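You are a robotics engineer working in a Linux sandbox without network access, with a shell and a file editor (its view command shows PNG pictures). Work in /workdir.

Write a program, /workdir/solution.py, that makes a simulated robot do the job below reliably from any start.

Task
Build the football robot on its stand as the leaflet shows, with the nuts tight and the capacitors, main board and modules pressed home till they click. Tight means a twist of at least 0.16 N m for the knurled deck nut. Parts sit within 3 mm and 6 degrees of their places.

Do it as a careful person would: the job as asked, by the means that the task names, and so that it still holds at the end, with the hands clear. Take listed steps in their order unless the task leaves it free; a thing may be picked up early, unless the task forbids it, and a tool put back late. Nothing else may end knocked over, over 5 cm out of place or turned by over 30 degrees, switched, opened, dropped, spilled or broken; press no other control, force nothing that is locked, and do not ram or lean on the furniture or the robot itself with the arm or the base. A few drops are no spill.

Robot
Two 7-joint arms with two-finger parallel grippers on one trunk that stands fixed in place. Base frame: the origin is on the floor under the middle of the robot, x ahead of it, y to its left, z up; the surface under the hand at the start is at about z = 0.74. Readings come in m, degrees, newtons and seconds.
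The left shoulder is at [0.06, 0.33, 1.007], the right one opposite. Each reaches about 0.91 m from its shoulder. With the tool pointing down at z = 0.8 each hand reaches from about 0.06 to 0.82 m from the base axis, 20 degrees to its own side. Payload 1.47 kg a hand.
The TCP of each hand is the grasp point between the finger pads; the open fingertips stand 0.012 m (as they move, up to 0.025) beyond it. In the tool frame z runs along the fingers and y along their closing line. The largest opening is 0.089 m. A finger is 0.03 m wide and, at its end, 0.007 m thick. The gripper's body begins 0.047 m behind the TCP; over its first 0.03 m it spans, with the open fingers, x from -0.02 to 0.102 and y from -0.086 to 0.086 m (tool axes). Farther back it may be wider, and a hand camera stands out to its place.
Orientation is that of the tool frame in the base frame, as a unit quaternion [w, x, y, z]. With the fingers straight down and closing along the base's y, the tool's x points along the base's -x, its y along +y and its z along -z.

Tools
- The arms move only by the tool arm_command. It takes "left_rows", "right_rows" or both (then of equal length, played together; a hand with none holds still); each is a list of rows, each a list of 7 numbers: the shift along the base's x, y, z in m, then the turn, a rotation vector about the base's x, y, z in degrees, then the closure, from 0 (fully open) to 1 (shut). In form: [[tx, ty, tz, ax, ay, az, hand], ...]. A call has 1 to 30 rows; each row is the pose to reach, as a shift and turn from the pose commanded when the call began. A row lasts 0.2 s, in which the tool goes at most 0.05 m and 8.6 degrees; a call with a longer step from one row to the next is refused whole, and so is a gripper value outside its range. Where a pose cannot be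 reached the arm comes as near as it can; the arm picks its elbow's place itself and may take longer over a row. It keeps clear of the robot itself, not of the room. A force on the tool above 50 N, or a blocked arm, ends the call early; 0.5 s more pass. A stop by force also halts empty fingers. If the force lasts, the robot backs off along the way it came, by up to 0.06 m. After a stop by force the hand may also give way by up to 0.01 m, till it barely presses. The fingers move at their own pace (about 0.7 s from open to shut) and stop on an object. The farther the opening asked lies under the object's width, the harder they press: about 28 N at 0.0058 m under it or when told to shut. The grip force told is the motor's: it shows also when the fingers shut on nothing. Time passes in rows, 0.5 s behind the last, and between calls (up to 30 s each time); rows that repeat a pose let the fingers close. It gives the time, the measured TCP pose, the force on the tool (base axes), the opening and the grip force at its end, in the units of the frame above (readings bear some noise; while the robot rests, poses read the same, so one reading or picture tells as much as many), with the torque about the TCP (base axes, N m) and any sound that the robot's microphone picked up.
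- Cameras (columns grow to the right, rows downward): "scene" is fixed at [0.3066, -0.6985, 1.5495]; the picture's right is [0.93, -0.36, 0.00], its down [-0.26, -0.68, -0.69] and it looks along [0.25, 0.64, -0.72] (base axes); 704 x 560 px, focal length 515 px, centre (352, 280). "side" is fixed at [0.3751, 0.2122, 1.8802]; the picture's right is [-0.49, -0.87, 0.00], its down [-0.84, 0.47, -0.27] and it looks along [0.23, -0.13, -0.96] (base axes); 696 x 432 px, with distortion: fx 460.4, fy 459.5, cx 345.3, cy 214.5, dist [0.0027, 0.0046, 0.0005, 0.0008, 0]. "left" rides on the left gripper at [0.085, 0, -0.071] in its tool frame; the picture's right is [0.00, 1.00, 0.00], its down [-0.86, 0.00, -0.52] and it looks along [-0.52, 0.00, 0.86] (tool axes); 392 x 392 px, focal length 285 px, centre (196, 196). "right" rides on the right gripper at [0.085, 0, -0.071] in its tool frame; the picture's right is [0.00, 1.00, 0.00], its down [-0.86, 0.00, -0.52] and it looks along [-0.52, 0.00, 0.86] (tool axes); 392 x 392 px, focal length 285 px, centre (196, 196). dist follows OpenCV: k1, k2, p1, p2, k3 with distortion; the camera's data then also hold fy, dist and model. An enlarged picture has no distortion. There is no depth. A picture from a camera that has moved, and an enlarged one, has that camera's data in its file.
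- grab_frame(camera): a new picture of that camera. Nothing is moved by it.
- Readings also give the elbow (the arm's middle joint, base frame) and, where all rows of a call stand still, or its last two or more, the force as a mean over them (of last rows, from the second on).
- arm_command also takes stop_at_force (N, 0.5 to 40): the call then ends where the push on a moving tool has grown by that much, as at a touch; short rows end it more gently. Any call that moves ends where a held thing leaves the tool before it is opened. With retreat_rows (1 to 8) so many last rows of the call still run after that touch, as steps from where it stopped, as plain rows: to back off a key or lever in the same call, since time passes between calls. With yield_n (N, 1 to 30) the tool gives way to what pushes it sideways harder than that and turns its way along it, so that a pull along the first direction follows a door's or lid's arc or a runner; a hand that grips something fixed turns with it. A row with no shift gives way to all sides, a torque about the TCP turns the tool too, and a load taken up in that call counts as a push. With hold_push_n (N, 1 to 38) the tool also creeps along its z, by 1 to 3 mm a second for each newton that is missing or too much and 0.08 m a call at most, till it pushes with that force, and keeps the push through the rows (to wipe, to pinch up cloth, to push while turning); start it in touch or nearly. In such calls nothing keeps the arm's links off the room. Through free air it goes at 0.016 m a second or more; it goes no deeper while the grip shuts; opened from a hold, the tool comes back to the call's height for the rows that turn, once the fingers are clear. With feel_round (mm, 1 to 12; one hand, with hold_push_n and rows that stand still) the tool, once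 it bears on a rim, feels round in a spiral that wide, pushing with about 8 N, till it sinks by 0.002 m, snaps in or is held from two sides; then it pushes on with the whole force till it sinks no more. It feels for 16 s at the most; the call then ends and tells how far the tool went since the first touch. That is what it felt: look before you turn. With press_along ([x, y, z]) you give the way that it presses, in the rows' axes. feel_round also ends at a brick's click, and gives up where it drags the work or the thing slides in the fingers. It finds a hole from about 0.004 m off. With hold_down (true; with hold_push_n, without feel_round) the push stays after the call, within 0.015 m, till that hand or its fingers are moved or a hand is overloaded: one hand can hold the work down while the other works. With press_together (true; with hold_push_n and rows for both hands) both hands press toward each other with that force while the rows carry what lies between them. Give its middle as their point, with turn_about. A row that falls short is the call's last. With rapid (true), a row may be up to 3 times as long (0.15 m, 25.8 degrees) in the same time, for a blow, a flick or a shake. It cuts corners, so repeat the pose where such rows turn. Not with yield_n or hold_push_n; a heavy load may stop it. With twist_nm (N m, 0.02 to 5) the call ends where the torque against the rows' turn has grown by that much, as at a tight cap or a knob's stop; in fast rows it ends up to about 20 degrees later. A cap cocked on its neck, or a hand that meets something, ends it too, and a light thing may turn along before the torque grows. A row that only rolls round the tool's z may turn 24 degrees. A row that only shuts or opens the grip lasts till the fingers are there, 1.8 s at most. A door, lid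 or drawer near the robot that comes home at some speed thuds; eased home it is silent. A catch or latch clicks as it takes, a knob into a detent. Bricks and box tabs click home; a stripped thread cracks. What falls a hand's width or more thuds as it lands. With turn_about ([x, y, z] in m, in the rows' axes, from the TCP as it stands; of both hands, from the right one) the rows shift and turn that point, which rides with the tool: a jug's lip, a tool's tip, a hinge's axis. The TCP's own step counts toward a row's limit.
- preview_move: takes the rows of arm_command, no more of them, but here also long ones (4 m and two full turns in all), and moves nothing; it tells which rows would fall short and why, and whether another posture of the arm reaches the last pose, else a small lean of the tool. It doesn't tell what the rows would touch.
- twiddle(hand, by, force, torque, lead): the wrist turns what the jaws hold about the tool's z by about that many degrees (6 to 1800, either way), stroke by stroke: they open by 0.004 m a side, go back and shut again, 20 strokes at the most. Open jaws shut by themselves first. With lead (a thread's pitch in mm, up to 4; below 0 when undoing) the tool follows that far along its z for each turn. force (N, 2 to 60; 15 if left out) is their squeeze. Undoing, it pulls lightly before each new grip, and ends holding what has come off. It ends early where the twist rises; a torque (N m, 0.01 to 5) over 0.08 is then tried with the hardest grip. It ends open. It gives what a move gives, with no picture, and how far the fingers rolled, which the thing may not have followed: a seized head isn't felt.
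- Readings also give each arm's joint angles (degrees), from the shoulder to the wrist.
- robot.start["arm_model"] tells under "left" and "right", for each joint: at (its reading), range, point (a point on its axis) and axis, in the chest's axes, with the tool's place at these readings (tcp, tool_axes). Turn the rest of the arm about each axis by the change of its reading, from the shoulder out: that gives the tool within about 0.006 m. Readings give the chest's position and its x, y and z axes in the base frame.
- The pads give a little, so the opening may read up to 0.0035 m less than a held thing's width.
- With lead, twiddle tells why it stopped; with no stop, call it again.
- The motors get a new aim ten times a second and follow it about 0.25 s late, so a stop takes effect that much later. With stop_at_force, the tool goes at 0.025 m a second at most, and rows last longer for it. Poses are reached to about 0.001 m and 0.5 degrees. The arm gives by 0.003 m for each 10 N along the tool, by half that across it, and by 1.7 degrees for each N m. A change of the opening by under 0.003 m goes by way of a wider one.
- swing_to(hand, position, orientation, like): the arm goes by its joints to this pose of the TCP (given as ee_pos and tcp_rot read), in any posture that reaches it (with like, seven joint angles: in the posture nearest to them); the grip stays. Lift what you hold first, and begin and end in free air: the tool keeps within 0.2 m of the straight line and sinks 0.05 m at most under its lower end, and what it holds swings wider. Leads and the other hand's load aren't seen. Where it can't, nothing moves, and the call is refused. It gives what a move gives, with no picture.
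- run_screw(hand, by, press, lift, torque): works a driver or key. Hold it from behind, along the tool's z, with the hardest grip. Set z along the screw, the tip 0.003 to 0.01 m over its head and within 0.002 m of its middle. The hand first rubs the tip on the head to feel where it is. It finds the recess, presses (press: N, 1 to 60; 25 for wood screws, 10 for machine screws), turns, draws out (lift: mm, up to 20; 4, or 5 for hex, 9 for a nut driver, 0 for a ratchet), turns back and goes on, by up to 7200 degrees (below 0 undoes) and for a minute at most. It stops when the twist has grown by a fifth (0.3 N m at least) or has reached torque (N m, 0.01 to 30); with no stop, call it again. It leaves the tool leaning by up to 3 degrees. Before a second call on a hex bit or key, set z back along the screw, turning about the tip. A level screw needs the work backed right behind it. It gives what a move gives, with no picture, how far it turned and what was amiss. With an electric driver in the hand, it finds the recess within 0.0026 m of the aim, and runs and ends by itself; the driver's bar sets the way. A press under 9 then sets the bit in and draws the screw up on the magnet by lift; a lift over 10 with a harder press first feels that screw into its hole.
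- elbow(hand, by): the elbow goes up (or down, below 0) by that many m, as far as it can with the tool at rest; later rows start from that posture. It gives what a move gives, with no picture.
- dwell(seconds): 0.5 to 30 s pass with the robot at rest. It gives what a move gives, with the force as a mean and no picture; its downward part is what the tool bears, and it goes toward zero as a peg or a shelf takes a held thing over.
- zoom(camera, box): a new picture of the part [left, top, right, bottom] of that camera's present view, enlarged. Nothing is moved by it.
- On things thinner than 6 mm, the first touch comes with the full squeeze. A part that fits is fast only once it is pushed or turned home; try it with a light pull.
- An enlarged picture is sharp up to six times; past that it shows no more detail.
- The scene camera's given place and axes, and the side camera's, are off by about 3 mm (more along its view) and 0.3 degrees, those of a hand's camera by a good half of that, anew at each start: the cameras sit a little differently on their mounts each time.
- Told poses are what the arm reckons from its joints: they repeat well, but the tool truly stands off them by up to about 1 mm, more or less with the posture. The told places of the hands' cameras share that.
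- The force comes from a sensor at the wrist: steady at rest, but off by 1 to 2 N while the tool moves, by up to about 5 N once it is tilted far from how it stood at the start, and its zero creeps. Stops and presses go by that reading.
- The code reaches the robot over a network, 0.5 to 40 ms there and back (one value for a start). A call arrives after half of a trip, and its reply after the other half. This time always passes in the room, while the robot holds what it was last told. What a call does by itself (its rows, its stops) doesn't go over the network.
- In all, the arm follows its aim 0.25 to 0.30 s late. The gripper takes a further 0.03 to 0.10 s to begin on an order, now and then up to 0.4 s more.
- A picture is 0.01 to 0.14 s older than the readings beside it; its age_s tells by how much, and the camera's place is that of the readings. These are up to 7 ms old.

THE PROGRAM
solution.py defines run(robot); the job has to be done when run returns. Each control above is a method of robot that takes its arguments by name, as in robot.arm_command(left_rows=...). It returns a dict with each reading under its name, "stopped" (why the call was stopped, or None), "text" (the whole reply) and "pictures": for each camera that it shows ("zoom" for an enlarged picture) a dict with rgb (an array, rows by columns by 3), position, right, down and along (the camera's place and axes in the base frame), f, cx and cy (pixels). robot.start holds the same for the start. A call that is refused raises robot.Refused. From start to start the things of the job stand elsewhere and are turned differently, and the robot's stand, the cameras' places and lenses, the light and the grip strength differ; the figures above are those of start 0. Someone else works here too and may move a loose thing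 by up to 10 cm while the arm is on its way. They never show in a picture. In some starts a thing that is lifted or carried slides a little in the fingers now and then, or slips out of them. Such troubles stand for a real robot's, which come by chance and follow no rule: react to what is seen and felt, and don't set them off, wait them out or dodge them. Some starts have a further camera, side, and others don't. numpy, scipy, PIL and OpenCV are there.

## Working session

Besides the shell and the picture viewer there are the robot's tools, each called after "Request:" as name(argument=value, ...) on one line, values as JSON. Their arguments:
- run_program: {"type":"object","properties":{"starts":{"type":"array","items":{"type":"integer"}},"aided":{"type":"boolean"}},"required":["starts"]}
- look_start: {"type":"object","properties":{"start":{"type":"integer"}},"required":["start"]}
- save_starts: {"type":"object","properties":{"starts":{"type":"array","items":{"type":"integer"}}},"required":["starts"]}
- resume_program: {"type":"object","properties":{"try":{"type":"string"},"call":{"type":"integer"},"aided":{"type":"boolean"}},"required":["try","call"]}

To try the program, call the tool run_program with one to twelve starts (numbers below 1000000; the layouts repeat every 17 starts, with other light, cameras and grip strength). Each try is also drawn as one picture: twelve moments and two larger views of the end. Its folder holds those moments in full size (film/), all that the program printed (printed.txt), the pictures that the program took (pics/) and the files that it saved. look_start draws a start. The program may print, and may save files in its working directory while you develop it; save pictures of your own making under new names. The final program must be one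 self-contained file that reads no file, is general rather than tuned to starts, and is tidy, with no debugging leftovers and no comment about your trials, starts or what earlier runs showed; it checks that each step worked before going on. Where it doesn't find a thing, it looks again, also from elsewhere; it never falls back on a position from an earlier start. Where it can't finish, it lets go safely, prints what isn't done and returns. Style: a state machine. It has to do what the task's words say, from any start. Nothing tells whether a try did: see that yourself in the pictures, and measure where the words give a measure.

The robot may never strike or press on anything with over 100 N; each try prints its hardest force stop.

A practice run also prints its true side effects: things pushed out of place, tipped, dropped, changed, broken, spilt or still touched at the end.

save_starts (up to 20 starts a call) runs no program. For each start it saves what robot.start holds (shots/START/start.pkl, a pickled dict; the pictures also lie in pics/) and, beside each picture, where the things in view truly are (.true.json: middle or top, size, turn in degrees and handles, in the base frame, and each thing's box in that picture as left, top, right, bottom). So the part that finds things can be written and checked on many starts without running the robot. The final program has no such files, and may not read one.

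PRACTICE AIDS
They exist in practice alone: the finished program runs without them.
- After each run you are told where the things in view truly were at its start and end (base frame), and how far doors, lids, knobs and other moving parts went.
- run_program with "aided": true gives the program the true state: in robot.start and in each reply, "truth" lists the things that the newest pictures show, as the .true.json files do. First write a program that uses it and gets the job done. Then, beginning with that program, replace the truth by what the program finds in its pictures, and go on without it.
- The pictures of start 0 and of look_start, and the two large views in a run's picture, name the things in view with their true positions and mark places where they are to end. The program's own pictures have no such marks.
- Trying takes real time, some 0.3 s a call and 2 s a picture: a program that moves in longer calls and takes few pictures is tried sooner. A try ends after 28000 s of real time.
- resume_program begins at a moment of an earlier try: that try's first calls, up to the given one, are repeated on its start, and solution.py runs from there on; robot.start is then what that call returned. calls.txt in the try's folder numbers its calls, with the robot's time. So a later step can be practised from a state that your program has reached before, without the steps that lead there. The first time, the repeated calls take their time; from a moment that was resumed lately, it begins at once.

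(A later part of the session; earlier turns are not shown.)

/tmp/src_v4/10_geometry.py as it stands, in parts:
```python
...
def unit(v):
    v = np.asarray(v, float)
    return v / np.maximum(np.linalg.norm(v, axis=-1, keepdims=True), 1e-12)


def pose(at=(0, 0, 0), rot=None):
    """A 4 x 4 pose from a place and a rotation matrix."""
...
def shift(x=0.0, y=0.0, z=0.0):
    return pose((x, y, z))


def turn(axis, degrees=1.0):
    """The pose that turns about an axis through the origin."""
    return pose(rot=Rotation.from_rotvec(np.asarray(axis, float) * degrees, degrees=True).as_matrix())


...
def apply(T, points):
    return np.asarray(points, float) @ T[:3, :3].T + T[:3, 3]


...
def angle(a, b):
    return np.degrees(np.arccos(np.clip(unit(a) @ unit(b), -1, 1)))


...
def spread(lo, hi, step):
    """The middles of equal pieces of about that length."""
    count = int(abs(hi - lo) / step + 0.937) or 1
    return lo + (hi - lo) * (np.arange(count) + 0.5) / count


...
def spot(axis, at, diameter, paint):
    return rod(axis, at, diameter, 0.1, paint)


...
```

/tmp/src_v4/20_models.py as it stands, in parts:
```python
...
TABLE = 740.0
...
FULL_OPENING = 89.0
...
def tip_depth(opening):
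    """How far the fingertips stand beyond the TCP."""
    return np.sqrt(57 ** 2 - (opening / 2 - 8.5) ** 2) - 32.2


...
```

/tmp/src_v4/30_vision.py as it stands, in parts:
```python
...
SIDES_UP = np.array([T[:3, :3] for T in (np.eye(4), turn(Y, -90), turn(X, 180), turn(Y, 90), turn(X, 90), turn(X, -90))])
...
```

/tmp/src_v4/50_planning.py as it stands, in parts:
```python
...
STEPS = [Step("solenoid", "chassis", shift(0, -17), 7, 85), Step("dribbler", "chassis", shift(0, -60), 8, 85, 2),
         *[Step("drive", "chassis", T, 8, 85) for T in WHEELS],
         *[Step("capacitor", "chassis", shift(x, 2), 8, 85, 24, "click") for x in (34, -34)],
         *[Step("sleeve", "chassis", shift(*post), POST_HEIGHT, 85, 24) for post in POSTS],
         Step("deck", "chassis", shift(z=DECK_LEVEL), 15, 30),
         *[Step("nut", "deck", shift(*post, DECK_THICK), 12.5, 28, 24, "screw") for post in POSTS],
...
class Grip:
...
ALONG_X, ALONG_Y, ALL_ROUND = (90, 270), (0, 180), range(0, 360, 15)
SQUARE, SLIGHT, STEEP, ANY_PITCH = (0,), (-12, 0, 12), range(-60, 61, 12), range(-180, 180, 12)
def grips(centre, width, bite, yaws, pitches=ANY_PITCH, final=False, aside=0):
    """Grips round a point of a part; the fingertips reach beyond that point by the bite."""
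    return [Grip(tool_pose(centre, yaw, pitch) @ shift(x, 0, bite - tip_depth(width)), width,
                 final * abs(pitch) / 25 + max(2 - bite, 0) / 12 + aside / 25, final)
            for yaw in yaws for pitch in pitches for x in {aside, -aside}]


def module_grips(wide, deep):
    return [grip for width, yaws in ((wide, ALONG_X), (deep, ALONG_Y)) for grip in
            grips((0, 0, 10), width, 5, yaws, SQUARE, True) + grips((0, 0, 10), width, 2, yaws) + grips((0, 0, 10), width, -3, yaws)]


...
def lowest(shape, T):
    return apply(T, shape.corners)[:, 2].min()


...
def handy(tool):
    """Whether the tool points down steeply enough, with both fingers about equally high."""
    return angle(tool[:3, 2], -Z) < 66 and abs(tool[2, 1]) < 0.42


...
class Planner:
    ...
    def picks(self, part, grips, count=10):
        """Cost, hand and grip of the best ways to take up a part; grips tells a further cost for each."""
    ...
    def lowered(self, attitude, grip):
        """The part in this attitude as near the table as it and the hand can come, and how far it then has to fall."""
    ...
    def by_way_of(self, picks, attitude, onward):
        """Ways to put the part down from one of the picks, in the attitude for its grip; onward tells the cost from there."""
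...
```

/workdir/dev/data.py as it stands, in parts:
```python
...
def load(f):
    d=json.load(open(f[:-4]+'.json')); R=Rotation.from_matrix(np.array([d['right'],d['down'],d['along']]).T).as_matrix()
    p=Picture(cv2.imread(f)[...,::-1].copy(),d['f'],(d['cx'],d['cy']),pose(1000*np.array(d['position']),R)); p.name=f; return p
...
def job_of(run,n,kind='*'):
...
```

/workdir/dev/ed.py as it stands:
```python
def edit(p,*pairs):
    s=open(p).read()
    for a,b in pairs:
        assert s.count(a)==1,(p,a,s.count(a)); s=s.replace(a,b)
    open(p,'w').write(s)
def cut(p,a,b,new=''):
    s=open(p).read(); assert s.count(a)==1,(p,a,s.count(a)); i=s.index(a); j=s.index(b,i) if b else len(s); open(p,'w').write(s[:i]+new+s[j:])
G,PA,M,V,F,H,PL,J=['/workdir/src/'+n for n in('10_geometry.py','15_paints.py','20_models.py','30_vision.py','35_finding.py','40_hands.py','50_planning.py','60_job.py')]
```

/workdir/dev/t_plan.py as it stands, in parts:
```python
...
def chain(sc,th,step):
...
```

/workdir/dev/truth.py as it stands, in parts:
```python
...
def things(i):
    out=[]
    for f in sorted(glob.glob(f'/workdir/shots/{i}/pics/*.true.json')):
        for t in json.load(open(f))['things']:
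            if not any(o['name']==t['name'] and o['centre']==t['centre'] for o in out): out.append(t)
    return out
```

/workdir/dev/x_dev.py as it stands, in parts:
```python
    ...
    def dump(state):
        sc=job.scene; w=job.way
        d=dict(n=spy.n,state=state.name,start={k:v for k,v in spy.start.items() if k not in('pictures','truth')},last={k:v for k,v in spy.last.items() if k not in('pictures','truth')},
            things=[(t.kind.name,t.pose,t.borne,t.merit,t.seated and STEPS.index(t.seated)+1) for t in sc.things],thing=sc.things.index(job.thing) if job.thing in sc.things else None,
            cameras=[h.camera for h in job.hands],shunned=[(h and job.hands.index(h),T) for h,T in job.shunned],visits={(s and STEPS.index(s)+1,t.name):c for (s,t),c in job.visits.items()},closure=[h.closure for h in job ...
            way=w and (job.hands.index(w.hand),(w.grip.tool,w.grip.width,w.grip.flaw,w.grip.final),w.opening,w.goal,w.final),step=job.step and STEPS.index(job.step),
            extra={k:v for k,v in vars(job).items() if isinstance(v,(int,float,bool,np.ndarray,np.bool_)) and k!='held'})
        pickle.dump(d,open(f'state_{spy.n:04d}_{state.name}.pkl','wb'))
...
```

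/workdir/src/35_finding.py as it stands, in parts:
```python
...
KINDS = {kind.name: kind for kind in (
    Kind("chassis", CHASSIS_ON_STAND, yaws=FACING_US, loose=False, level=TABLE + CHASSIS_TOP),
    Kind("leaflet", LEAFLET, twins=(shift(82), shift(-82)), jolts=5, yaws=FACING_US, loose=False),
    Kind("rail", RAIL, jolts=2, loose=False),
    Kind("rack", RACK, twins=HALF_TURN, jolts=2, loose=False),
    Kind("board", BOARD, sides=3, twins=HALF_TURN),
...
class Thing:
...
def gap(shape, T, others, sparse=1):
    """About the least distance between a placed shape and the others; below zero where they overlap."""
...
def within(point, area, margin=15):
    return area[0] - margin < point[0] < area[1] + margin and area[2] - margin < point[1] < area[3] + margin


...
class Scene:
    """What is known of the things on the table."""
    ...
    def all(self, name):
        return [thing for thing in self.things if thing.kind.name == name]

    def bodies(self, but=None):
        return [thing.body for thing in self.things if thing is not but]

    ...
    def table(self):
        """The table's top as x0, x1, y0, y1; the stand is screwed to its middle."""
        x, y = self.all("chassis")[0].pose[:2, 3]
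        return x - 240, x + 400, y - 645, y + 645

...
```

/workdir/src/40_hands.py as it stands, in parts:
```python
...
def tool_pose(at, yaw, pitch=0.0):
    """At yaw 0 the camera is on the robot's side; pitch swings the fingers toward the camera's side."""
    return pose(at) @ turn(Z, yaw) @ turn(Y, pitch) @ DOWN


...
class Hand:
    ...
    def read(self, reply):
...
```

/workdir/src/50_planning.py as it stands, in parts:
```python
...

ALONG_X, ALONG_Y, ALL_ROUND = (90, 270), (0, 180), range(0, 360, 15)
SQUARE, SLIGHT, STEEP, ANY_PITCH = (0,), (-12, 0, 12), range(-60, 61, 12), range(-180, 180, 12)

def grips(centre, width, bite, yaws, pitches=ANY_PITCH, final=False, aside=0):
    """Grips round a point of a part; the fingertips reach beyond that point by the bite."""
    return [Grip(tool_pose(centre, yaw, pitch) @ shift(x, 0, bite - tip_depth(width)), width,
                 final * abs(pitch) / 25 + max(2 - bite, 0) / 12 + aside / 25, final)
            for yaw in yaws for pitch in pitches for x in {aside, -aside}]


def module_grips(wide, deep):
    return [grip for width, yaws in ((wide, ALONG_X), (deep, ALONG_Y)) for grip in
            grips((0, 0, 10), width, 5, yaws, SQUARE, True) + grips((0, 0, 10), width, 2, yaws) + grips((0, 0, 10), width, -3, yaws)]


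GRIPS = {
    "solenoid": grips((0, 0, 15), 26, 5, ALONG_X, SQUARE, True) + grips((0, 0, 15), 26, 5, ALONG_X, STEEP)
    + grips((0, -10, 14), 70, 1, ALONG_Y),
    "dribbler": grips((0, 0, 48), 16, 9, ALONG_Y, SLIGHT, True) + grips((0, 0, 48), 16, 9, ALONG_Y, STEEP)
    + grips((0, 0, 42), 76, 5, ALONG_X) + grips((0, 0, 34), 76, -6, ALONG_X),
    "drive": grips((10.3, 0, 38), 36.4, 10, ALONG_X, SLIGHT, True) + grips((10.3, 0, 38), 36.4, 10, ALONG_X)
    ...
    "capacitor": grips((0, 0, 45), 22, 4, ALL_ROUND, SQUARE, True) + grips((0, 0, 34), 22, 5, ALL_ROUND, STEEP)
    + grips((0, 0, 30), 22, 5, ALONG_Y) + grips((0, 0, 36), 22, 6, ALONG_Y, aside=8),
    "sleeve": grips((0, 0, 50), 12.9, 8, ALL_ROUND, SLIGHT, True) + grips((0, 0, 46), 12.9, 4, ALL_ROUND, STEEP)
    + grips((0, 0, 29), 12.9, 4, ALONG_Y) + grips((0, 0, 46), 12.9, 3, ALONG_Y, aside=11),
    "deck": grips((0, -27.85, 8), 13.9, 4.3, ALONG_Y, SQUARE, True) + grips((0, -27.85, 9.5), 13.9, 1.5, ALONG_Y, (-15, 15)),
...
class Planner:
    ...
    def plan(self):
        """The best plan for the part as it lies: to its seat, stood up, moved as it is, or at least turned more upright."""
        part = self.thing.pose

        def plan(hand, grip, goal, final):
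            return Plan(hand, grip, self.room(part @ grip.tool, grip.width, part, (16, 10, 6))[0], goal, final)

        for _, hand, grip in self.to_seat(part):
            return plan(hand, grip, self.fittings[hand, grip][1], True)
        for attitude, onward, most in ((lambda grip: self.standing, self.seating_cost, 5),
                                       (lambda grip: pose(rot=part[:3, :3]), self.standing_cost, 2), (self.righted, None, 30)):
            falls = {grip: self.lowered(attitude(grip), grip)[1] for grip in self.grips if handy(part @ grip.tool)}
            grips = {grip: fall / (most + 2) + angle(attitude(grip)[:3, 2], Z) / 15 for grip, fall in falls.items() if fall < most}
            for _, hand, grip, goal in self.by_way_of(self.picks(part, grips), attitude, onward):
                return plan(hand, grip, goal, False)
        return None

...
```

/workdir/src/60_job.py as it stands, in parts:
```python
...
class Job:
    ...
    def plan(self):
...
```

View /tmp/m.png

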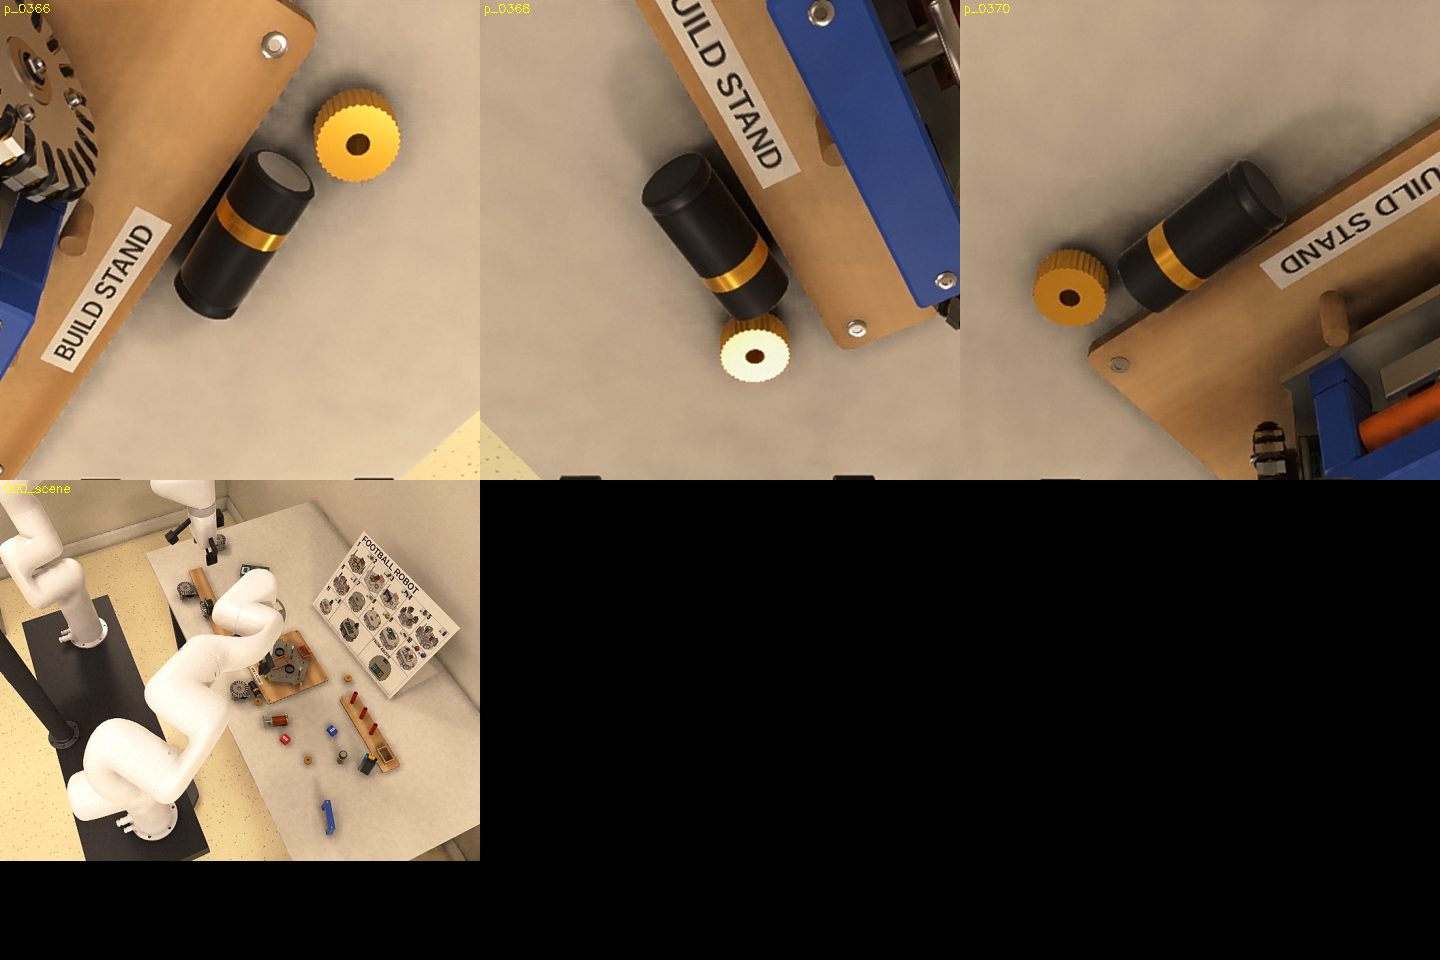

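```bash
cd /workdir; cat dev/t_plan.py; cat dev/t_plan2.py
```

```text
exec(open('/workdir/dev/data.py').read())
class R: start=pickle.load(open('/workdir/shots/0/start.pkl','rb'))
hands=[Hand(R,'left'),Hand(R,'right')]
def chain(sc,th,step):
    line=''
    for k in range(5):
        if th.kind.shape.round: th.pose=th.pose@turn(Z,heading(th.pose[2,:2]))
        t=time.time(); P=Planner(sc,hands,th,step,()); p=P.plan()
        if p is None: return line+f' NO PLAN {th.middle.round(0)} tilt {angle(th.pose[:3,2],Z):.0f} t{time.time()-t:.1f}'
        a,b=th.pose@p.grip.tool,p.goal@p.grip.tool
        line+=f" [{p.hand.name[0]} w{p.grip.width:.0f} tilt {angle(th.pose[:3,2],Z):.0f}>{angle(p.goal[:3,2],Z):.0f} lean {angle(a[:3,2],-Z):.0f}>{angle(b[:3,2],-Z):.0f} room {P.room(a,p.grip.width,th.pose,(16,10,6))[1]:.1f}>{P.room(b,p.grip.width,p.goal,(5,) if p.final else (10,))[1]:.1f} s {p.hand.strain(a):.1f}>{p.hand.strain(b):.1f} t{time.time()-t:.1f}]"
        if p.final: return line
        T=p.goal; line+=f' fall {lowest(th.kind.shape,T)-TABLE:.0f}'
        if angle(T[:3,2],Z)<35 and th.kind.name!='drive': T=pose(T[:3,3])@swing(T[:3,2],Z)@pose(rot=T[:3,:3])
        th.pose=shift(z=TABLE-lowest(th.kind.shape,T))@T
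    return line+' LOOP'
if __name__=='__main__':
  for run in sys.argv[1:]:
    sc=Scene(); sc.things=[Thing(KINDS[n],T) for n,T in pickle.load(open(f'/tmp/{run}.pkl','rb'))]; print(run)
    for step in STEPS:
        th=[t for t in sc.all(step.name) if not t.seated]
        if not th: continue
        th=th[0]; line=chain(sc,th,step)
        th.pose=sc.all(step.host)[0].pose@step.seat; th.seated=step
        print(' ',step.name,line,flush=True)
__name__='x'; exec(open('/workdir/dev/t_plan.py').read())
run=sys.argv[1]; rng=np.random.default_rng(int(run[-2:]))
sc=Scene(); sc.things=[Thing(KINDS[n],T) for n,T in pickle.load(open(f'/tmp/{run}.pkl','rb'))]; done=set()
for step in STEPS:
    th=[t for t in sc.all(step.name) if not t.seated]
    if not th: continue
    th=th[0]
    if step.name not in done:
        done.add(step.name); T0=th.pose
        for side in range(1,6 if not th.kind.shape.round else 3):
            if step.name in('deck','board') and side!=2: continue
            th.pose=T0; place=Planner(sc,hands,th,step,()).free_places[rng.integers(6)][1]
            T=turn(Z,rng.uniform(0,360))@pose(rot=SIDES_UP[side]); T=shift(*(place-apply(T,th.kind.shape.middle)))@T; th.pose=shift(z=TABLE-lowest(th.kind.shape,T))@T
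            print(' ',step.name,side,chain(sc,th,step),flush=True)
    th.pose=sc.all(step.host)[0].pose@step.seat; th.seated=step
```

```bash
cd /workdir; python - <<'EOF'
exec(open('/workdir/dev/ed.py').read())
edit(PL,('''def grips(centre, width, bite, yaws, pitches=ANY_PITCH, final=False, aside=0):
    """Grips round a point of a part; the fingertips reach beyond that point by the bite."""
    return [Grip(tool_pose(centre, yaw, pitch) @ shift(x, 0, bite - tip_depth(width)), width,
                 final * abs(pitch) / 25 + max(2 - bite, 0) / 12 + aside / 25, final)
            for yaw in yaws for pitch in pitches for x in {aside, -aside}]
''','''def grips(centre, width, bite, yaws, pitches=ANY_PITCH, final=False, aside=0):
    """Grips round a point of a part; the fingertips reach beyond that point by the bite."""
    return [Grip(tool_pose(centre, yaw, pitch) @ shift(x, 0, bite - tip_depth(width)), width,
                 final * abs(pitch) / 25 + max(3 - bite, 0) / 12 + aside / 25, final)
            for yaw in yaws for pitch in pitches for x in {aside, -aside}]


def end_grips(centre, height, bite):
    """Grips between the foot and the top of a part."""
    return [dataclasses.replace(grip, tool=pose(centre) @ turn(X, 90) @ grip.tool) for grip in grips((0, 0, 0), height, bite, ALONG_Y)]


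def lying_grips(length, width):
    """Grips that free a lying rod from its neighbours: by the ends, or shallow and rolled."""
    return [grip for bite in (0.3 * width, -0.15 * width) for grip in end_grips((0, 0, length / 2), length, bite)] \\
        + [grip for z in (0.25, 0.6, 0.85) for grip in grips((0, 0, z * length), width, 1.5, ROLLED)]
'''),
('''ALONG_X, ALONG_Y, ALL_ROUND = (90, 270), (0, 180), range(0, 360, 15)''','''ALONG_X, ALONG_Y, ROLLED, ALL_ROUND = (90, 270), (0, 180), (-20, 0, 20, 160, 180, 200), range(0, 360, 15)'''),
('''grips((0, 0, 36), 22, 6, ALONG_Y, aside=8),''','''grips((0, 0, 36), 22, 6, ALONG_Y, aside=8) + lying_grips(50, 22),'''),
('''grips((0, 0, 46), 12.9, 3, ALONG_Y, aside=11),''','''grips((0, 0, 46), 12.9, 3, ALONG_Y, aside=11) + lying_grips(58, 12.9),'''))
EOF
cat > dev/t_plan3.py <<'EOF'
__name__='x'; exec(open('/workdir/dev/t_plan.py').read())
import collections
names=sys.argv[3].split(',') if len(sys.argv)>3 else None
stats=collections.defaultdict(lambda:[0,0,0.0]); fails=[]
for seed in range(int(sys.argv[1]),int(sys.argv[2])):
    rng=np.random.default_rng(seed); run=f'009_start{17+seed%9}'
    sc=Scene(); sc.things=[Thing(KINDS[n],T) for n,T in pickle.load(open(f'/tmp/{run}.pkl','rb'))]; done=set()
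    for step in STEPS:
        th=[t for t in sc.all(step.name) if not t.seated]
        if not th: continue
        th=th[0]; sh=th.kind.shape; T0=th.pose
        if step.name not in done and (not names or step.name in names) and step.name not in('deck','board'):
            done.add(step.name); others=sc.bodies(th); c=sc.all('chassis')[0].pose[:3,3]
            side=rng.choice([0,1,1,1,2] if sh.round else [0,1,2,3,4,5])
            if step.name in('sleeve','capacitor','battery') and side in(0,2): side=1
            T=turn(Z,rng.uniform(0,360))@pose(rot=SIDES_UP[side])
            s=rng.uniform(0,1); xy=T0[:3,3]*s+c*(1-s)+rng.normal(size=3)*35; xy[0]=max(xy[0],sc.table[0]+30)
            T=shift(*(xy-apply(T,sh.middle)))@T; T=shift(z=TABLE-lowest(sh,T))@T
            g=lambda T:min(gap(sh,T,others),min(gap(o,S,[(sh,T)]) for o,S in others))
            where='table'
            if g(T)<0.5:
                up=0
                while g(shift(z=up)@T)<0.2: up+=1
                if np.abs(apply(T,sh.middle)-c)[:2].max()<100 and rng.random()<0.6 and up<100: T=shift(z=up)@T; where=f'up{up}'
                else:
                    a=rng.uniform(0,6.28); k=0
                    while g(T)<0.8: T=shift(2*np.cos(a),2*np.sin(a))@T
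                    where='beside'
            th.pose=T; T1=T.copy(); t=time.time()
            if not within(th.middle,sc.table,-10): continue
            line=chain(sc,th,step); bad='NO PLAN' in line or 'LOOP' in line
            st=stats[step.name,where[:2]]; st[0]+=1; st[1]+=bad; st[2]=max(st[2],time.time()-t)
            if bad:
                print(seed,step.name,'side',side,where,(apply(T1,sh.middle)-c).round(0),line[-330:],flush=True)
                fails.append((STEPS.index(step),[(t.kind.name,T1 if t is th else t.pose,t.seated and STEPS.index(t.seated)+1) for t in sc.things],sc.things.index(th)))
        th.pose=sc.all(step.host)[0].pose@step.seat; th.seated=step
pickle.dump(fails,open(f'/tmp/fails_{sys.argv[1]}.pkl','wb'))
for k,v in sorted(stats.items()): print(k,v[1],'/',v[0],f't{v[2]:.0f}')
EOF
cat > /tmp/t1.py <<'EOF'
__name__='x'; exec(open('/workdir/dev/t_plan.py').read())
job,d=job_of('022_start10',370,'PLAN'); print(chain(job.scene,job.thing,job.step))
EOF
python /tmp/t1.py; (timeout 550 python dev/t_plan3.py 0 9 > /tmp/a.txt 2>&1 &  timeout 550 python dev/t_plan3.py 9 18 > /tmp/b.txt 2>&1; wait); cat /tmp/a.txt /tmp/b.txt
```

```text
 [r w50 tilt 90>90 lean 6>6 room 2.9>8.0 s 0.1>0.2 t4.0] fall 0 [l w22 tilt 90>0 lean 30>60 room 3.9>8.0 s 0.1>0.0 t2.3] fall -0 [r w22 tilt 0>0 lean 0>0 room 8.0>2.6 s 0.0>0.6 t0.4]
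0 drive side 3 beside [134.  88.  -7.]  NO PLAN [768.  38. 761.] tilt 90 t0.0
0 sleeve side 1 beside [248. -31. -21.]  NO PLAN [883. -82. 747.] tilt 90 t0.9
0 gyro side 0 up8 [ -6. -61. -12.]  NO PLAN [ 629. -112.  756.] tilt 0 t0.7
2 dribbler side 1 up38 [  2. -45.  47.]  NO PLAN [586.   1. 816.] tilt 90 t0.1
4 sleeve side 1 beside [  13. -114.  -21.]  NO PLAN [ 599. -164.  747.] tilt 90 t1.3
4 nut side 1 table [ 261. -368.  -16.]  NO PLAN [ 847. -419.  751.] tilt 90 t0.4
6 dribbler side 3 table [ -47. -282.   12.]  NO PLAN [ 489. -232.  778.] tilt 90 t0.1
6 sleeve side 1 up7 [ 35. -84. -13.]  NO PLAN [571. -34. 754.] tilt 90 t1.7
8 solenoid side 4 beside [ -54. -231.    9.]  NO PLAN [ 480. -283.  775.] tilt 90 t0.1
8 dribbler side 1 beside [ 85. 130.  12.]  NO PLAN [620.  78. 778.] tilt 90 t0.1
('battery', 'be') 0 / 5 t4
('battery', 'ta') 0 / 4 t2
('capacitor', 'be') 0 / 4 t5
('capacitor', 'ta') 0 / 4 t2
('capacitor', 'up') 0 / 1 t2
('dribbler', 'be') 1 / 2 t1
('dribbler', 'ta') 1 / 3 t0
('dribbler', 'up') 1 / 4 t2
('drive', 'be') 1 / 8 t11
('drive', 'ta') 0 / 1 t7
('gyro', 'be') 0 / 4 t3
('gyro', 'ta') 0 / 4 t8
('gyro', 'up') 1 / 1 t1
('nut', 'be') 0 / 2 t9
('nut', 'ta') 1 / 5 t19
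('nut', 'up') 0 / 2 t6
('radio', 'be') 0 / 4 t4
('radio', 'ta') 0 / 5 t7
('sleeve', 'be') 2 / 7 t6
('sleeve', 'ta') 0 / 1 t7
('sleeve', 'up') 1 / 1 t2
('solenoid', 'be') 1 / 4 t4
('solenoid', 'ta') 0 / 4 t1
('solenoid', 'up') 0 / 1 t1
9 solenoid side 2 beside [ 251. -167.  -14.]  NO PLAN [ 886. -217.  754.] tilt 180 t0.1
9 dribbler side 5 beside [ -44. -185.  -20.]  NO PLAN [ 590. -235.  748.] tilt 90 t0.2
10 solenoid side 4 table [ -72. -256.    9.]  NO PLAN [ 463. -358.  775.] tilt 90 t0.1
10 nut side 2 table [ 121. -256.  -19.]  NO PLAN [ 656. -358.  747.] tilt 180 t5.9
11 radio side 5 beside [119.   6. -16.]  NO PLAN [703.  52. 753.] tilt 90 t0.3
12 dribbler side 1 table [ -77. -409.   11.]  NO PLAN [ 459. -462.  778.] tilt 90 t0.1
12 sleeve side 1 beside [  52. -413.  -21.]  NO PLAN [ 588. -466.  747.] tilt 90 t1.8
12 nut side 2 beside [117.  79. -20.]  NO PLAN [654.  27. 747.] tilt 180 t0.7
13 solenoid side 5 beside [127. -87.   7.]  NO PLAN [ 712. -138.  775.] tilt 90 t0.0
13 drive side 3 beside [136.  56.  -7.]  NO PLAN [722.   5. 761.] tilt 90 t0.1
13 sleeve side 1 up9 [ 37. -25. -12.]  NO PLAN [623. -76. 756.] tilt 90 t2.0
15 drive side 3 table [-76. 580.  -6.]  NO PLAN [460. 630. 761.] tilt 90 t0.1
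15 battery side 1 beside [ 254. -151.   -9.]  NO PLAN [ 790. -101.  757.] tilt 90 t0.3
16 solenoid side 3 beside [ 167. -139.  -10.]  NO PLAN [ 754. -139.  757.] tilt 90 t0.1
16 sleeve side 1 beside [176. -88. -20.]  NO PLAN [764. -88. 747.] tilt 90 t1.3
('battery', 'be') 1 / 6 t3
('battery', 'ta') 0 / 3 t2
('capacitor', 'be') 0 / 3 t6
('capacitor', 'ta') 0 / 5 t4
('capacitor', 'up') 0 / 1 t1
('dribbler', 'be') 1 / 2 t1
('dribbler', 'ta') 1 / 7 t2
('drive', 'be') 1 / 5 t7
('drive', 'ta') 1 / 4 t2
('gyro', 'be') 0 / 3 t12
('gyro', 'ta') 0 / 5 t2
('gyro', 'up') 0 / 1 t2
('nut', 'be') 1 / 3 t12
('nut', 'ta') 1 / 5 t11
('nut', 'up') 0 / 1 t3
('radio', 'be') 1 / 2 t1
('radio', 'ta') 0 / 6 t5
('radio', 'up') 0 / 1 t10
('sleeve', 'be') 2 / 7 t8
('sleeve', 'ta') 0 / 1 t3
('sleeve', 'up') 1 / 1 t2
('solenoid', 'be') 3 / 6 t1
('solenoid', 'ta') 1 / 3 t0
```

```bash
cd /workdir; for r in runs/01[6-9]* runs/02[0-2]*; do [ -f $r/log.txt ] || continue; echo "$r last: $(grep -E '^[0-9]+ [A-Z]+' $r/log.txt | tail -1 | cut -c1-40) slid: $(grep -c SLID $r/log.txt)"; awk '/^[0-9]+ [A-Z]+ /{st=$2" "$3} /left the tool/ && /! /{print "    ",st,$0} /has slipped|thud/{print "    ",st,$0}' $r/log.txt | cut -c1-110 | head -8; done
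```

```text
runs/016_start1 last: 884 FINISH  t2729 r2389 slid: 1
     STAGE drive       ! 331 heard: thud
     STAGE drive       ! 331 stopped in row 28 (right hand): the held thing left the tool; the commanded pose 
     PICK board       ! 707 stopped in row 8 (left hand): the held thing left the tool; the commanded pose is 
     PICK board      707 trouble the board has slipped out
runs/016_start2 last: 72 RECOVER solenoid t306 r135 slid: 0
runs/016_start3 last: 768 INSPECT nut t2117 r1910 slid: 6
runs/016_start4 last: 817 FINISH  t2648 r2259 slid: 1
runs/017_start2 last: 37 CALIBRATE solenoid t0 r50 slid: 0
runs/020_start8 last: 81 VERIFY solenoid t258 r170 tangle 14 3 slid: 0
runs/021_start10 last: 4 SURVEY solenoid t4 r2 tangle 74 83 slid: 0
runs/021_start11 last: 4 SURVEY solenoid t4 r2 tangle 39 77 slid: 0
runs/021_start12 last: 4 SURVEY solenoid t4 r2 tangle 39 76 slid: 0
runs/021_start14 last: 4 SURVEY solenoid t6 r2 tangle 40 82 slid: 0
runs/021_start15 last: 4 SURVEY solenoid t3 r2 tangle 34 64 slid: 0
runs/021_start2 last: 4 SURVEY solenoid t4 r2 tangle 54 57 slid: 0
runs/021_start3 last: 4 SURVEY solenoid t4 r2 tangle 61 73 slid: 0
runs/021_start5 last: 4 SURVEY solenoid t4 r2 tangle 40 82 slid: 0
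runs/021_start6 last: 4 SURVEY solenoid t6 r2 tangle 51 24 slid: 0
runs/021_start7 last: 4 SURVEY solenoid t4 r2 tangle 27 79 slid: 0
runs/021_start8 last: 4 SURVEY solenoid t3 r2 tangle 24 73 slid: 0
runs/021_start9 last: 1067 FINISH  t4401 r3168 tangle 17 39 slid: 3
     ALIGN deck       ! 637 stopped in row 12 (left hand): the held thing left the tool; the commanded pose is
     PICK nut       ! 736 stopped in row 10 (right hand): the held thing left the tool; the commanded pose is 
     PICK nut      736 trouble the nut has slipped out
     STAGE nut       ! 761 heard: thud
     STAGE nut       ! 761 stopped in row 11 (right hand): the held thing left the tool; the commanded pose is
runs/022_start10 last: 493 CHOOSE capacitor t1601 r1141 tangle  slid: 2
runs/022_start11 last: 854 FINISH  t3467 r2276 tangle 17 52 slid: 1
runs/022_start2 last: 1049 INSPECT nut t5826 r3844 tangle 26 1 slid: 2
     RECOVER nut       ! 652 stopped in row 6 (right hand): the held thing left the tool; the commanded pose i
     ALIGN nut      653 trouble the nut has slipped out
     PICK nut       ! 687 stopped in row 6 (right hand): the held thing left the tool; the commanded pose is n
     PICK nut      687 trouble the nut has slipped out
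     PICK nut       ! 719 stopped in row 9 (right hand): the held thing left the tool; the commanded pose is n
     PICK nut      719 trouble the nut has slipped out
     PICK nut       ! 751 stopped in row 8 (right hand): the held thing left the tool; the commanded pose is n
     PICK nut      751 trouble the nut has slipped out
runs/022_start3 last: 759 FINISH  t3369 r2124 tangle 42 67 slid: 1
runs/022_start5 last: 776 FINISH  t3342 r2061 tangle 45 23 slid: 2
runs/022_start6 last: 926 FINISH  t3697 r2452 tangle 32 23 slid: 0
runs/022_start7 last: 326 FINISH dribbler t1242 r724 tangle 50 slid: 0
     ALIGN dribbler       ! 95 heard: thud
     ALIGN dribbler       ! 95 stopped in row 16 (left hand): the held thing left the tool; the commanded pose
```

```bash
cd /workdir; python - <<'EOF'
exec(open('/workdir/dev/ed.py').read())
cut(PL,'def end_grips(','def module_grips(','''def pinch(points, normals, x, depth):
    """Where pads that are set so meet a surface, given in the tool's axes: both sides, and the stretch that they share."""
    between = (np.abs(points[:, 0] - x) < 15) & (points[:, 2] < depth)
    on_pads = between & (np.abs(points[:, 0] - x) < 13) & (np.abs(points[:, 2] - depth + 16) < 15)
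    sides = points[between, 1].min(initial=99), points[between, 1].max(initial=-99)
    spots = [points[on_pads & (np.abs(points[:, 1] - y) < 0.5) & (way * normals[:, 1] > 0.97)] for y, way in zip(sides, (-1, 1))]
    lo, hi = (np.max([spot.min(0, initial=999) for spot in spots], 0), np.min([spot.max(0, initial=-999) for spot in spots], 0))
    return sides, lo[[0, 2]], hi[[0, 2]]


def makeshift_grips(shape, part):
    """Grips between any two opposite faces or flanks of a part that lies as no usual grip suits it."""
    found, skin = [], shape.skin[0]
    for axis in [Z, *(turn(Z, a)[:3, 1] for a in range(0, 180, 18 if shape.round else 90))]:
        down = -part[2, :3] + axis * (part[2, :3] @ axis)
        for pitch in STEEP if np.linalg.norm(down) > 0.91 else ():
            frame = pose(rot=np.array([np.cross(axis, unit(down)), axis, unit(down)]).T) @ turn(Y, pitch)
            points, normals, middle = (rows @ frame[:3, :3] for rows in (skin[:, :3], skin[:, 3:6], shape.middle))
            top = points[:, 2].min()
            for x, depth in itertools.product(spread(points[:, 0].min() - 10, points[:, 0].max() + 10, 8),
                                              top + np.array([4, 6, 8, 10, 13, 17, 23, 30])):
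                (left, right), lo, hi = pinch(points, normals, x, depth)
                if (hi > lo - 1).all() and np.linalg.norm(hi - lo) > 4 and 8 < right - left < FULL_OPENING - 8:
                    flaw = np.linalg.norm((lo + hi) / 2 - middle[[0, 2]]) / 30 + 4 / np.linalg.norm(hi - lo) + 1 / (depth - lo[1])
                    tool = frame @ shift(x, (left + right) / 2, depth - tip_depth(right - left))
                    found += [Grip(tool @ turn(Z, spin), right - left, flaw) for spin in (0, 180)]
    return found


''')
edit(PL,('ALONG_X, ALONG_Y, ROLLED, ALL_ROUND = (90, 270), (0, 180), (-20, 0, 20, 160, 180, 200), range(0, 360, 15)','ALONG_X, ALONG_Y, ALL_ROUND = (90, 270), (0, 180), range(0, 360, 15)'),
(' + lying_grips(50, 22)',''),(' + lying_grips(58, 12.9)',''),('max(3 - bite, 0) / 12','max(2 - bite, 0) / 12'),
('''        for attitude, onward, most in ((lambda grip: self.standing, self.seating_cost, 5),
                                       (lambda grip: pose(rot=part[:3, :3]), self.standing_cost, 2), (self.righted, None, 30)):
            falls = {grip: self.lowered(attitude(grip), grip)[1] for grip in self.grips if handy(part @ grip.tool)}
            grips = {grip: fall / (most + 2) + angle(attitude(grip)[:3, 2], Z) / 15 for grip, fall in falls.items() if fall < most}
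            for _, hand, grip, goal in self.by_way_of(self.picks(part, grips), attitude, onward):
                return plan(hand, grip, goal, False)
''','''        for makeshift in (False, True):
            choice = makeshift_grips(self.shape, part) if makeshift else self.grips
            choice = [grip for _, _, grip in self.picks(part, dict.fromkeys(choice, 0), 150)] if makeshift else choice
            for attitude, onward, most in ((lambda grip: self.standing, self.seating_cost, 5),
                                           (lambda grip: pose(rot=part[:3, :3]), self.standing_cost, 2), (self.righted, None, 30)):
                falls = {grip: self.lowered(attitude(grip), grip)[1] for grip in choice if handy(part @ grip.tool)}
                grips = {grip: fall / (most + 2) + angle(attitude(grip)[:3, 2], Z) / 15 for grip, fall in falls.items() if fall < most}
                for _, hand, grip, goal in self.by_way_of(self.picks(part, grips), attitude, onward):
                    return plan(hand, grip, goal, False)
'''))
EOF
cat > dev/t_plan4.py <<'EOF'
__name__='x'; exec(open('/workdir/dev/t_plan.py').read())
for k,things,i in pickle.load(open(sys.argv[1],'rb')):
    sc=Scene(); sc.things=[Thing(KINDS[n],T,seated=STEPS[s-1] if s else None) for n,T,s in things]; th=sc.things[i]
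    print(th.kind.name,th.middle.round(0),(th.middle-sc.all('chassis')[0].pose[:3,3]).round(0),chain(sc,th,STEPS[k])[:420],flush=True)
EOF
cp /tmp/fails_0.pkl /tmp/fA.pkl; cp /tmp/fails_9.pkl /tmp/fB.pkl; python /tmp/t1.py; (timeout 550 python dev/t_plan4.py /tmp/fA.pkl > /tmp/a.txt 2>&1 &  timeout 550 python dev/t_plan4.py /tmp/fB.pkl > /tmp/b.txt 2>&1; wait); cat /tmp/a.txt /tmp/b.txt
```

```text
 [r w50 tilt 90>90 lean 12>12 room 4.1>8.0 s 0.0>0.2 t9.0] fall 0 [l w22 tilt 90>0 lean 42>48 room 3.5>8.0 s 0.2>0.0 t1.8] fall 0 [r w22 tilt 0>0 lean 0>0 room 8.0>2.6 s 0.0>0.6 t0.3]
drive [768.  38. 761.] [134.  88.  -7.]  [r w36 tilt 90>13 lean 60>43 room 3.4>8.0 s 1.0>0.2 t1.4] fall 0 [r w36 tilt 13>0 lean 13>0 room 8.0>4.8 s 0.0>0.8 t0.0]
sleeve [883. -82. 747.] [248. -31. -21.]  NO PLAN [883. -82. 747.] tilt 90 t1.1
gyro [ 629. -112.  756.] [ -6. -61. -12.]  NO PLAN [ 629. -112.  756.] tilt 0 t4.6
dribbler [586.   1. 816.] [  2. -45.  47.]  [r w16 tilt 90>90 lean 0>0 room 4.0>8.0 s 0.6>-0.0 t4.0] fall -0 [r w16 tilt 90>0 lean 42>48 room 8.0>8.0 s 0.0>0.2 t0.4] fall 0 [r w16 tilt 0>0 lean 0>0 room 8.0>5.5 s 0.0>0.5 t0.1]
sleeve [ 599. -164.  747.] [  13. -114.  -21.]  [r w58 tilt 90>90 lean 12>12 room 3.0>8.0 s 0.2>0.0 t5.2] fall 0 [r w13 tilt 90>0 lean 42>48 room 2.5>8.0 s 0.4>0.0 t2.3] fall -0 [r w13 tilt 0>0 lean 0>0 room 8.0>5.5 s 0.0>0.6 t1.0]
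nut [ 847. -419.  751.] [ 261. -368.  -16.]  [r w14 tilt 90>90 lean 36>36 room 4.1>4.8 s 0.9>0.0 t3.5] fall -0 [r w23 tilt 90>0 lean 66>24 room 3.7>2.1 s 0.0>0.1 t3.7] fall 2 [r w23 tilt 0>0 lean 0>0 room 5.8>4.2 s 0.0>0.6 t0.6]
dribbler [ 489. -232.  778.] [ -47. -282.   12.]  [r w16 tilt 90>90 lean 0>0 room 8.0>8.0 s -0.0>0.0 t2.6] fall 0 [r w16 tilt 90>0 lean 42>48 room 8.0>8.0 s 0.3>0.0 t0.7] fall -0 [r w16 tilt 0>0 lean 0>0 room 8.0>5.5 s 0.0>0.3 t0.1]
sleeve [571. -34. 754.] [ 35. -84. -13.]  [r w58 tilt 90>90 lean 12>12 room 3.7>3.8 s 0.5>0.0 t8.4] fall 0 [r w13 tilt 90>0 lean 42>48 room 2.5>8.0 s 0.3>0.0 t2.1] fall 0 [r w13 tilt 0>0 lean 0>0 room 8.0>5.5 s 0.0>0.6 t1.1]
solenoid [ 480. -283.  775.] [ -54. -231.    9.]  [r w28 tilt 90>90 lean 0>0 room 4.7>8.0 s 0.0>0.1 t6.0] fall 0 [r w26 tilt 90>0 lean 54>36 room 6.1>3.3 s 0.5>0.2 t0.4] fall -0 [r w26 tilt 0>0 lean 0>0 room 8.0>2.1 s 0.1>0.2 t0.0]
dribbler [620.  78. 778.] [ 85. 130.  12.]  [l w16 tilt 90>90 lean 0>0 room 8.0>8.0 s 0.6>0.1 t2.7] fall -0 [l w16 tilt 90>0 lean 42>48 room 8.0>8.0 s 0.1>0.0 t0.4] fall 0 [l w16 tilt 0>0 lean 0>0 room 8.0>5.5 s 0.0>0.3 t0.1]
solenoid [ 886. -217.  754.] [ 251. -167.  -14.]  NO PLAN [ 886. -217.  754.] tilt 180 t0.9
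dribbler [ 590. -235.  748.] [ -44. -185.  -20.]  [r w76 tilt 90>90 lean 0>0 room 3.0>5.7 s 0.2>-0.0 t5.9] fall 0 [r w76 tilt 90>0 lean 42>48 room 5.1>8.0 s 0.2>0.0 t0.3] fall -0 [r w16 tilt 0>0 lean 0>0 room 8.0>5.5 s 0.0>0.4 t0.1]
solenoid [ 463. -358.  775.] [ -72. -256.    9.]  [r w28 tilt 90>90 lean 0>0 room 8.0>8.0 s -0.0>0.2 t3.0] fall 0 [r w26 tilt 90>0 lean 54>36 room 8.0>3.3 s 0.7>0.3 t0.6] fall -0 [r w26 tilt 0>0 lean 0>0 room 8.0>2.1 s 0.3>0.0 t0.0]
nut [ 656. -358.  747.] [ 121. -256.  -19.]  [r w22 tilt 180>84 lean 36>60 room 1.5>1.9 s 0.7>0.0 t16.7] fall 13 [r w23 tilt 84>84 lean 0>0 room 8.0>8.0 s 0.0>0.0 t1.8] fall 0 [r w23 tilt 84>0 lean 24>60 room 3.5>1.9 s 0.2>0.0 t1.7] fall 0 [r w23 tilt 0>0 lean 0>0 room 5.8>4.2 s 0.0>0.3 t0.5]
radio [703.  52. 753.] [119.   6. -16.]  NO PLAN [703.  52. 753.] tilt 90 t2.7
dribbler [ 459. -462.  778.] [ -77. -409.   11.]  [r w16 tilt 90>90 lean 0>0 room 3.7>8.0 s -0.0>0.2 t2.5] fall 0 [r w16 tilt 90>0 lean 42>48 room 8.0>8.0 s 0.3>0.4 t0.4] fall 0 [r w16 tilt 0>0 lean 0>0 room 8.0>5.5 s 0.2>0.0 t0.1]
sleeve [ 588. -466.  747.] [  52. -413.  -21.]  NO PLAN [ 588. -466.  747.] tilt 90 t1.6
nut [654.  27. 747.] [117.  79. -20.]  NO PLAN [654.  27. 747.] tilt 180 t1.8
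solenoid [ 712. -138.  775.] [127. -87.   7.]  [r w26 tilt 90>90 lean 24>24 room 8.0>8.0 s 0.3>0.1 t2.9] fall 0 [r w26 tilt 90>0 lean 54>36 room 8.0>3.3 s 0.6>0.2 t0.5] fall 0 [r w26 tilt 0>0 lean 0>0 room 8.0>2.1 s 0.1>0.4 t0.0]
drive [722.   5. 761.] [136.  56.  -7.]  [l w38 tilt 90>42 lean 12>60 room 5.9>8.0 s 0.9>0.2 t7.3] fall 0 [r w57 tilt 42>13 lean 30>25 room 8.0>8.0 s 0.2>0.0 t1.3] fall 0 [r w36 tilt 13>0 lean 13>0 room 8.0>4.8 s 0.0>0.6 t0.1]
sleeve [623. -76. 756.] [ 37. -25. -12.]  NO PLAN [623. -76. 756.] tilt 90 t6.1
drive [460. 630. 761.] [-76. 580.  -6.]  [l w36 tilt 90>6 lean 24>60 room 8.0>8.0 s 0.5>0.0 t6.5] fall 0 [r w36 tilt 6>0 lean 6>0 room 8.0>4.8 s 0.0>0.6 t0.1]
battery [ 790. -101.  757.] [ 254. -151.   -9.]  NO PLAN [ 790. -101.  757.] tilt 90 t1.0
solenoid [ 754. -139.  757.] [ 167. -139.  -10.]  [r w28 tilt 90>90 lean 12>12 room 5.5>8.0 s 0.8>0.0 t3.7] fall -0 [r w70 tilt 90>0 lean 42>48 room 7.8>4.9 s 0.1>0.0 t0.4] fall -0 [r w26 tilt 0>0 lean 0>0 room 8.0>2.1 s 0.0>0.5 t0.0]
sleeve [764. -88. 747.] [176. -88. -20.]  NO PLAN [764. -88. 747.] tilt 90 t1.3
```

```bash
cd /workdir; bash dev/build.sh; python -c "import ast;ast.parse(open('solution.py').read())"; sed -n '/^def pinch/,/^def module_grips/p' src/50_planning.py; sed -n '/    def plan(self):/,/def put_down/p' src/50_planning.py; cp -r src /tmp/src_v5
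```

```text
2084 solution.py
def pinch(points, normals, x, depth):
    """Where pads that are set so meet a surface, given in the tool's axes: both sides, and the stretch that they share."""
    between = (np.abs(points[:, 0] - x) < 15) & (points[:, 2] < depth)
    on_pads = between & (np.abs(points[:, 0] - x) < 13) & (np.abs(points[:, 2] - depth + 16) < 15)
    sides = points[between, 1].min(initial=99), points[between, 1].max(initial=-99)
    spots = [points[on_pads & (np.abs(points[:, 1] - y) < 0.5) & (way * normals[:, 1] > 0.97)] for y, way in zip(sides, (-1, 1))]
    lo, hi = (np.max([spot.min(0, initial=999) for spot in spots], 0), np.min([spot.max(0, initial=-999) for spot in spots], 0))
    return sides, lo[[0, 2]], hi[[0, 2]]


def makeshift_grips(shape, part):
    """Grips between any two opposite faces or flanks of a part that lies as no usual grip suits it."""
    found, skin = [], shape.skin[0]
    for axis in [Z, *(turn(Z, a)[:3, 1] for a in range(0, 180, 18 if shape.round else 90))]:
        down = -part[2, :3] + axis * (part[2, :3] @ axis)
        for pitch in STEEP if np.linalg.norm(down) > 0.91 else ():
            frame = pose(rot=np.array([np.cross(axis, unit(down)), axis, unit(down)]).T) @ turn(Y, pitch)
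            points, normals, middle = (rows @ frame[:3, :3] for rows in (skin[:, :3], skin[:, 3:6], shape.middle))
            top = points[:, 2].min()
            for x, depth in itertools.product(spread(points[:, 0].min() - 10, points[:, 0].max() + 10, 8),
                                              top + np.array([4, 6, 8, 10, 13, 17, 23, 30])):
                (left, right), lo, hi = pinch(points, normals, x, depth)
                if (hi > lo - 1).all() and np.linalg.norm(hi - lo) > 4 and 8 < right - left < FULL_OPENING - 8:
                    flaw = np.linalg.norm((lo + hi) / 2 - middle[[0, 2]]) / 30 + 4 / np.linalg.norm(hi - lo) + 1 / (depth - lo[1])
                    tool = frame @ shift(x, (left + right) / 2, depth - tip_depth(right - left))
                    found += [Grip(tool @ turn(Z, spin), right - left, flaw) for spin in (0, 180)]
    return found


def module_grips(wide, deep):
    def plan(self):
        """The best plan for the part as it lies: to its seat, stood up, moved as it is, or at least turned more upright."""
        part = self.thing.pose

        def plan(hand, grip, goal, final):
            return Plan(hand, grip, self.room(part @ grip.tool, grip.width, part, (16, 10, 6))[0], goal, final)

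        for _, hand, grip in self.to_seat(part):
            return plan(hand, grip, self.fittings[hand, grip][1], True)
        for makeshift in (False, True):
            choice = makeshift_grips(self.shape, part) if makeshift else self.grips
            choice = [grip for _, _, grip in self.picks(part, dict.fromkeys(choice, 0), 150)] if makeshift else choice
            for attitude, onward, most in ((lambda grip: self.standing, self.seating_cost, 5),
                                           (lambda grip: pose(rot=part[:3, :3]), self.standing_cost, 2), (self.righted, None, 30)):
                falls = {grip: self.lowered(attitude(grip), grip)[1] for grip in choice if handy(part @ grip.tool)}
                grips = {grip: fall / (most + 2) + angle(attitude(grip)[:3, 2], Z) / 15 for grip, fall in falls.items() if fall < most}
                for _, hand, grip, goal in self.by_way_of(self.picks(part, grips), attitude, onward):
                    return plan(hand, grip, goal, False)
        return None

    def put_down(self, hand, grip):
```

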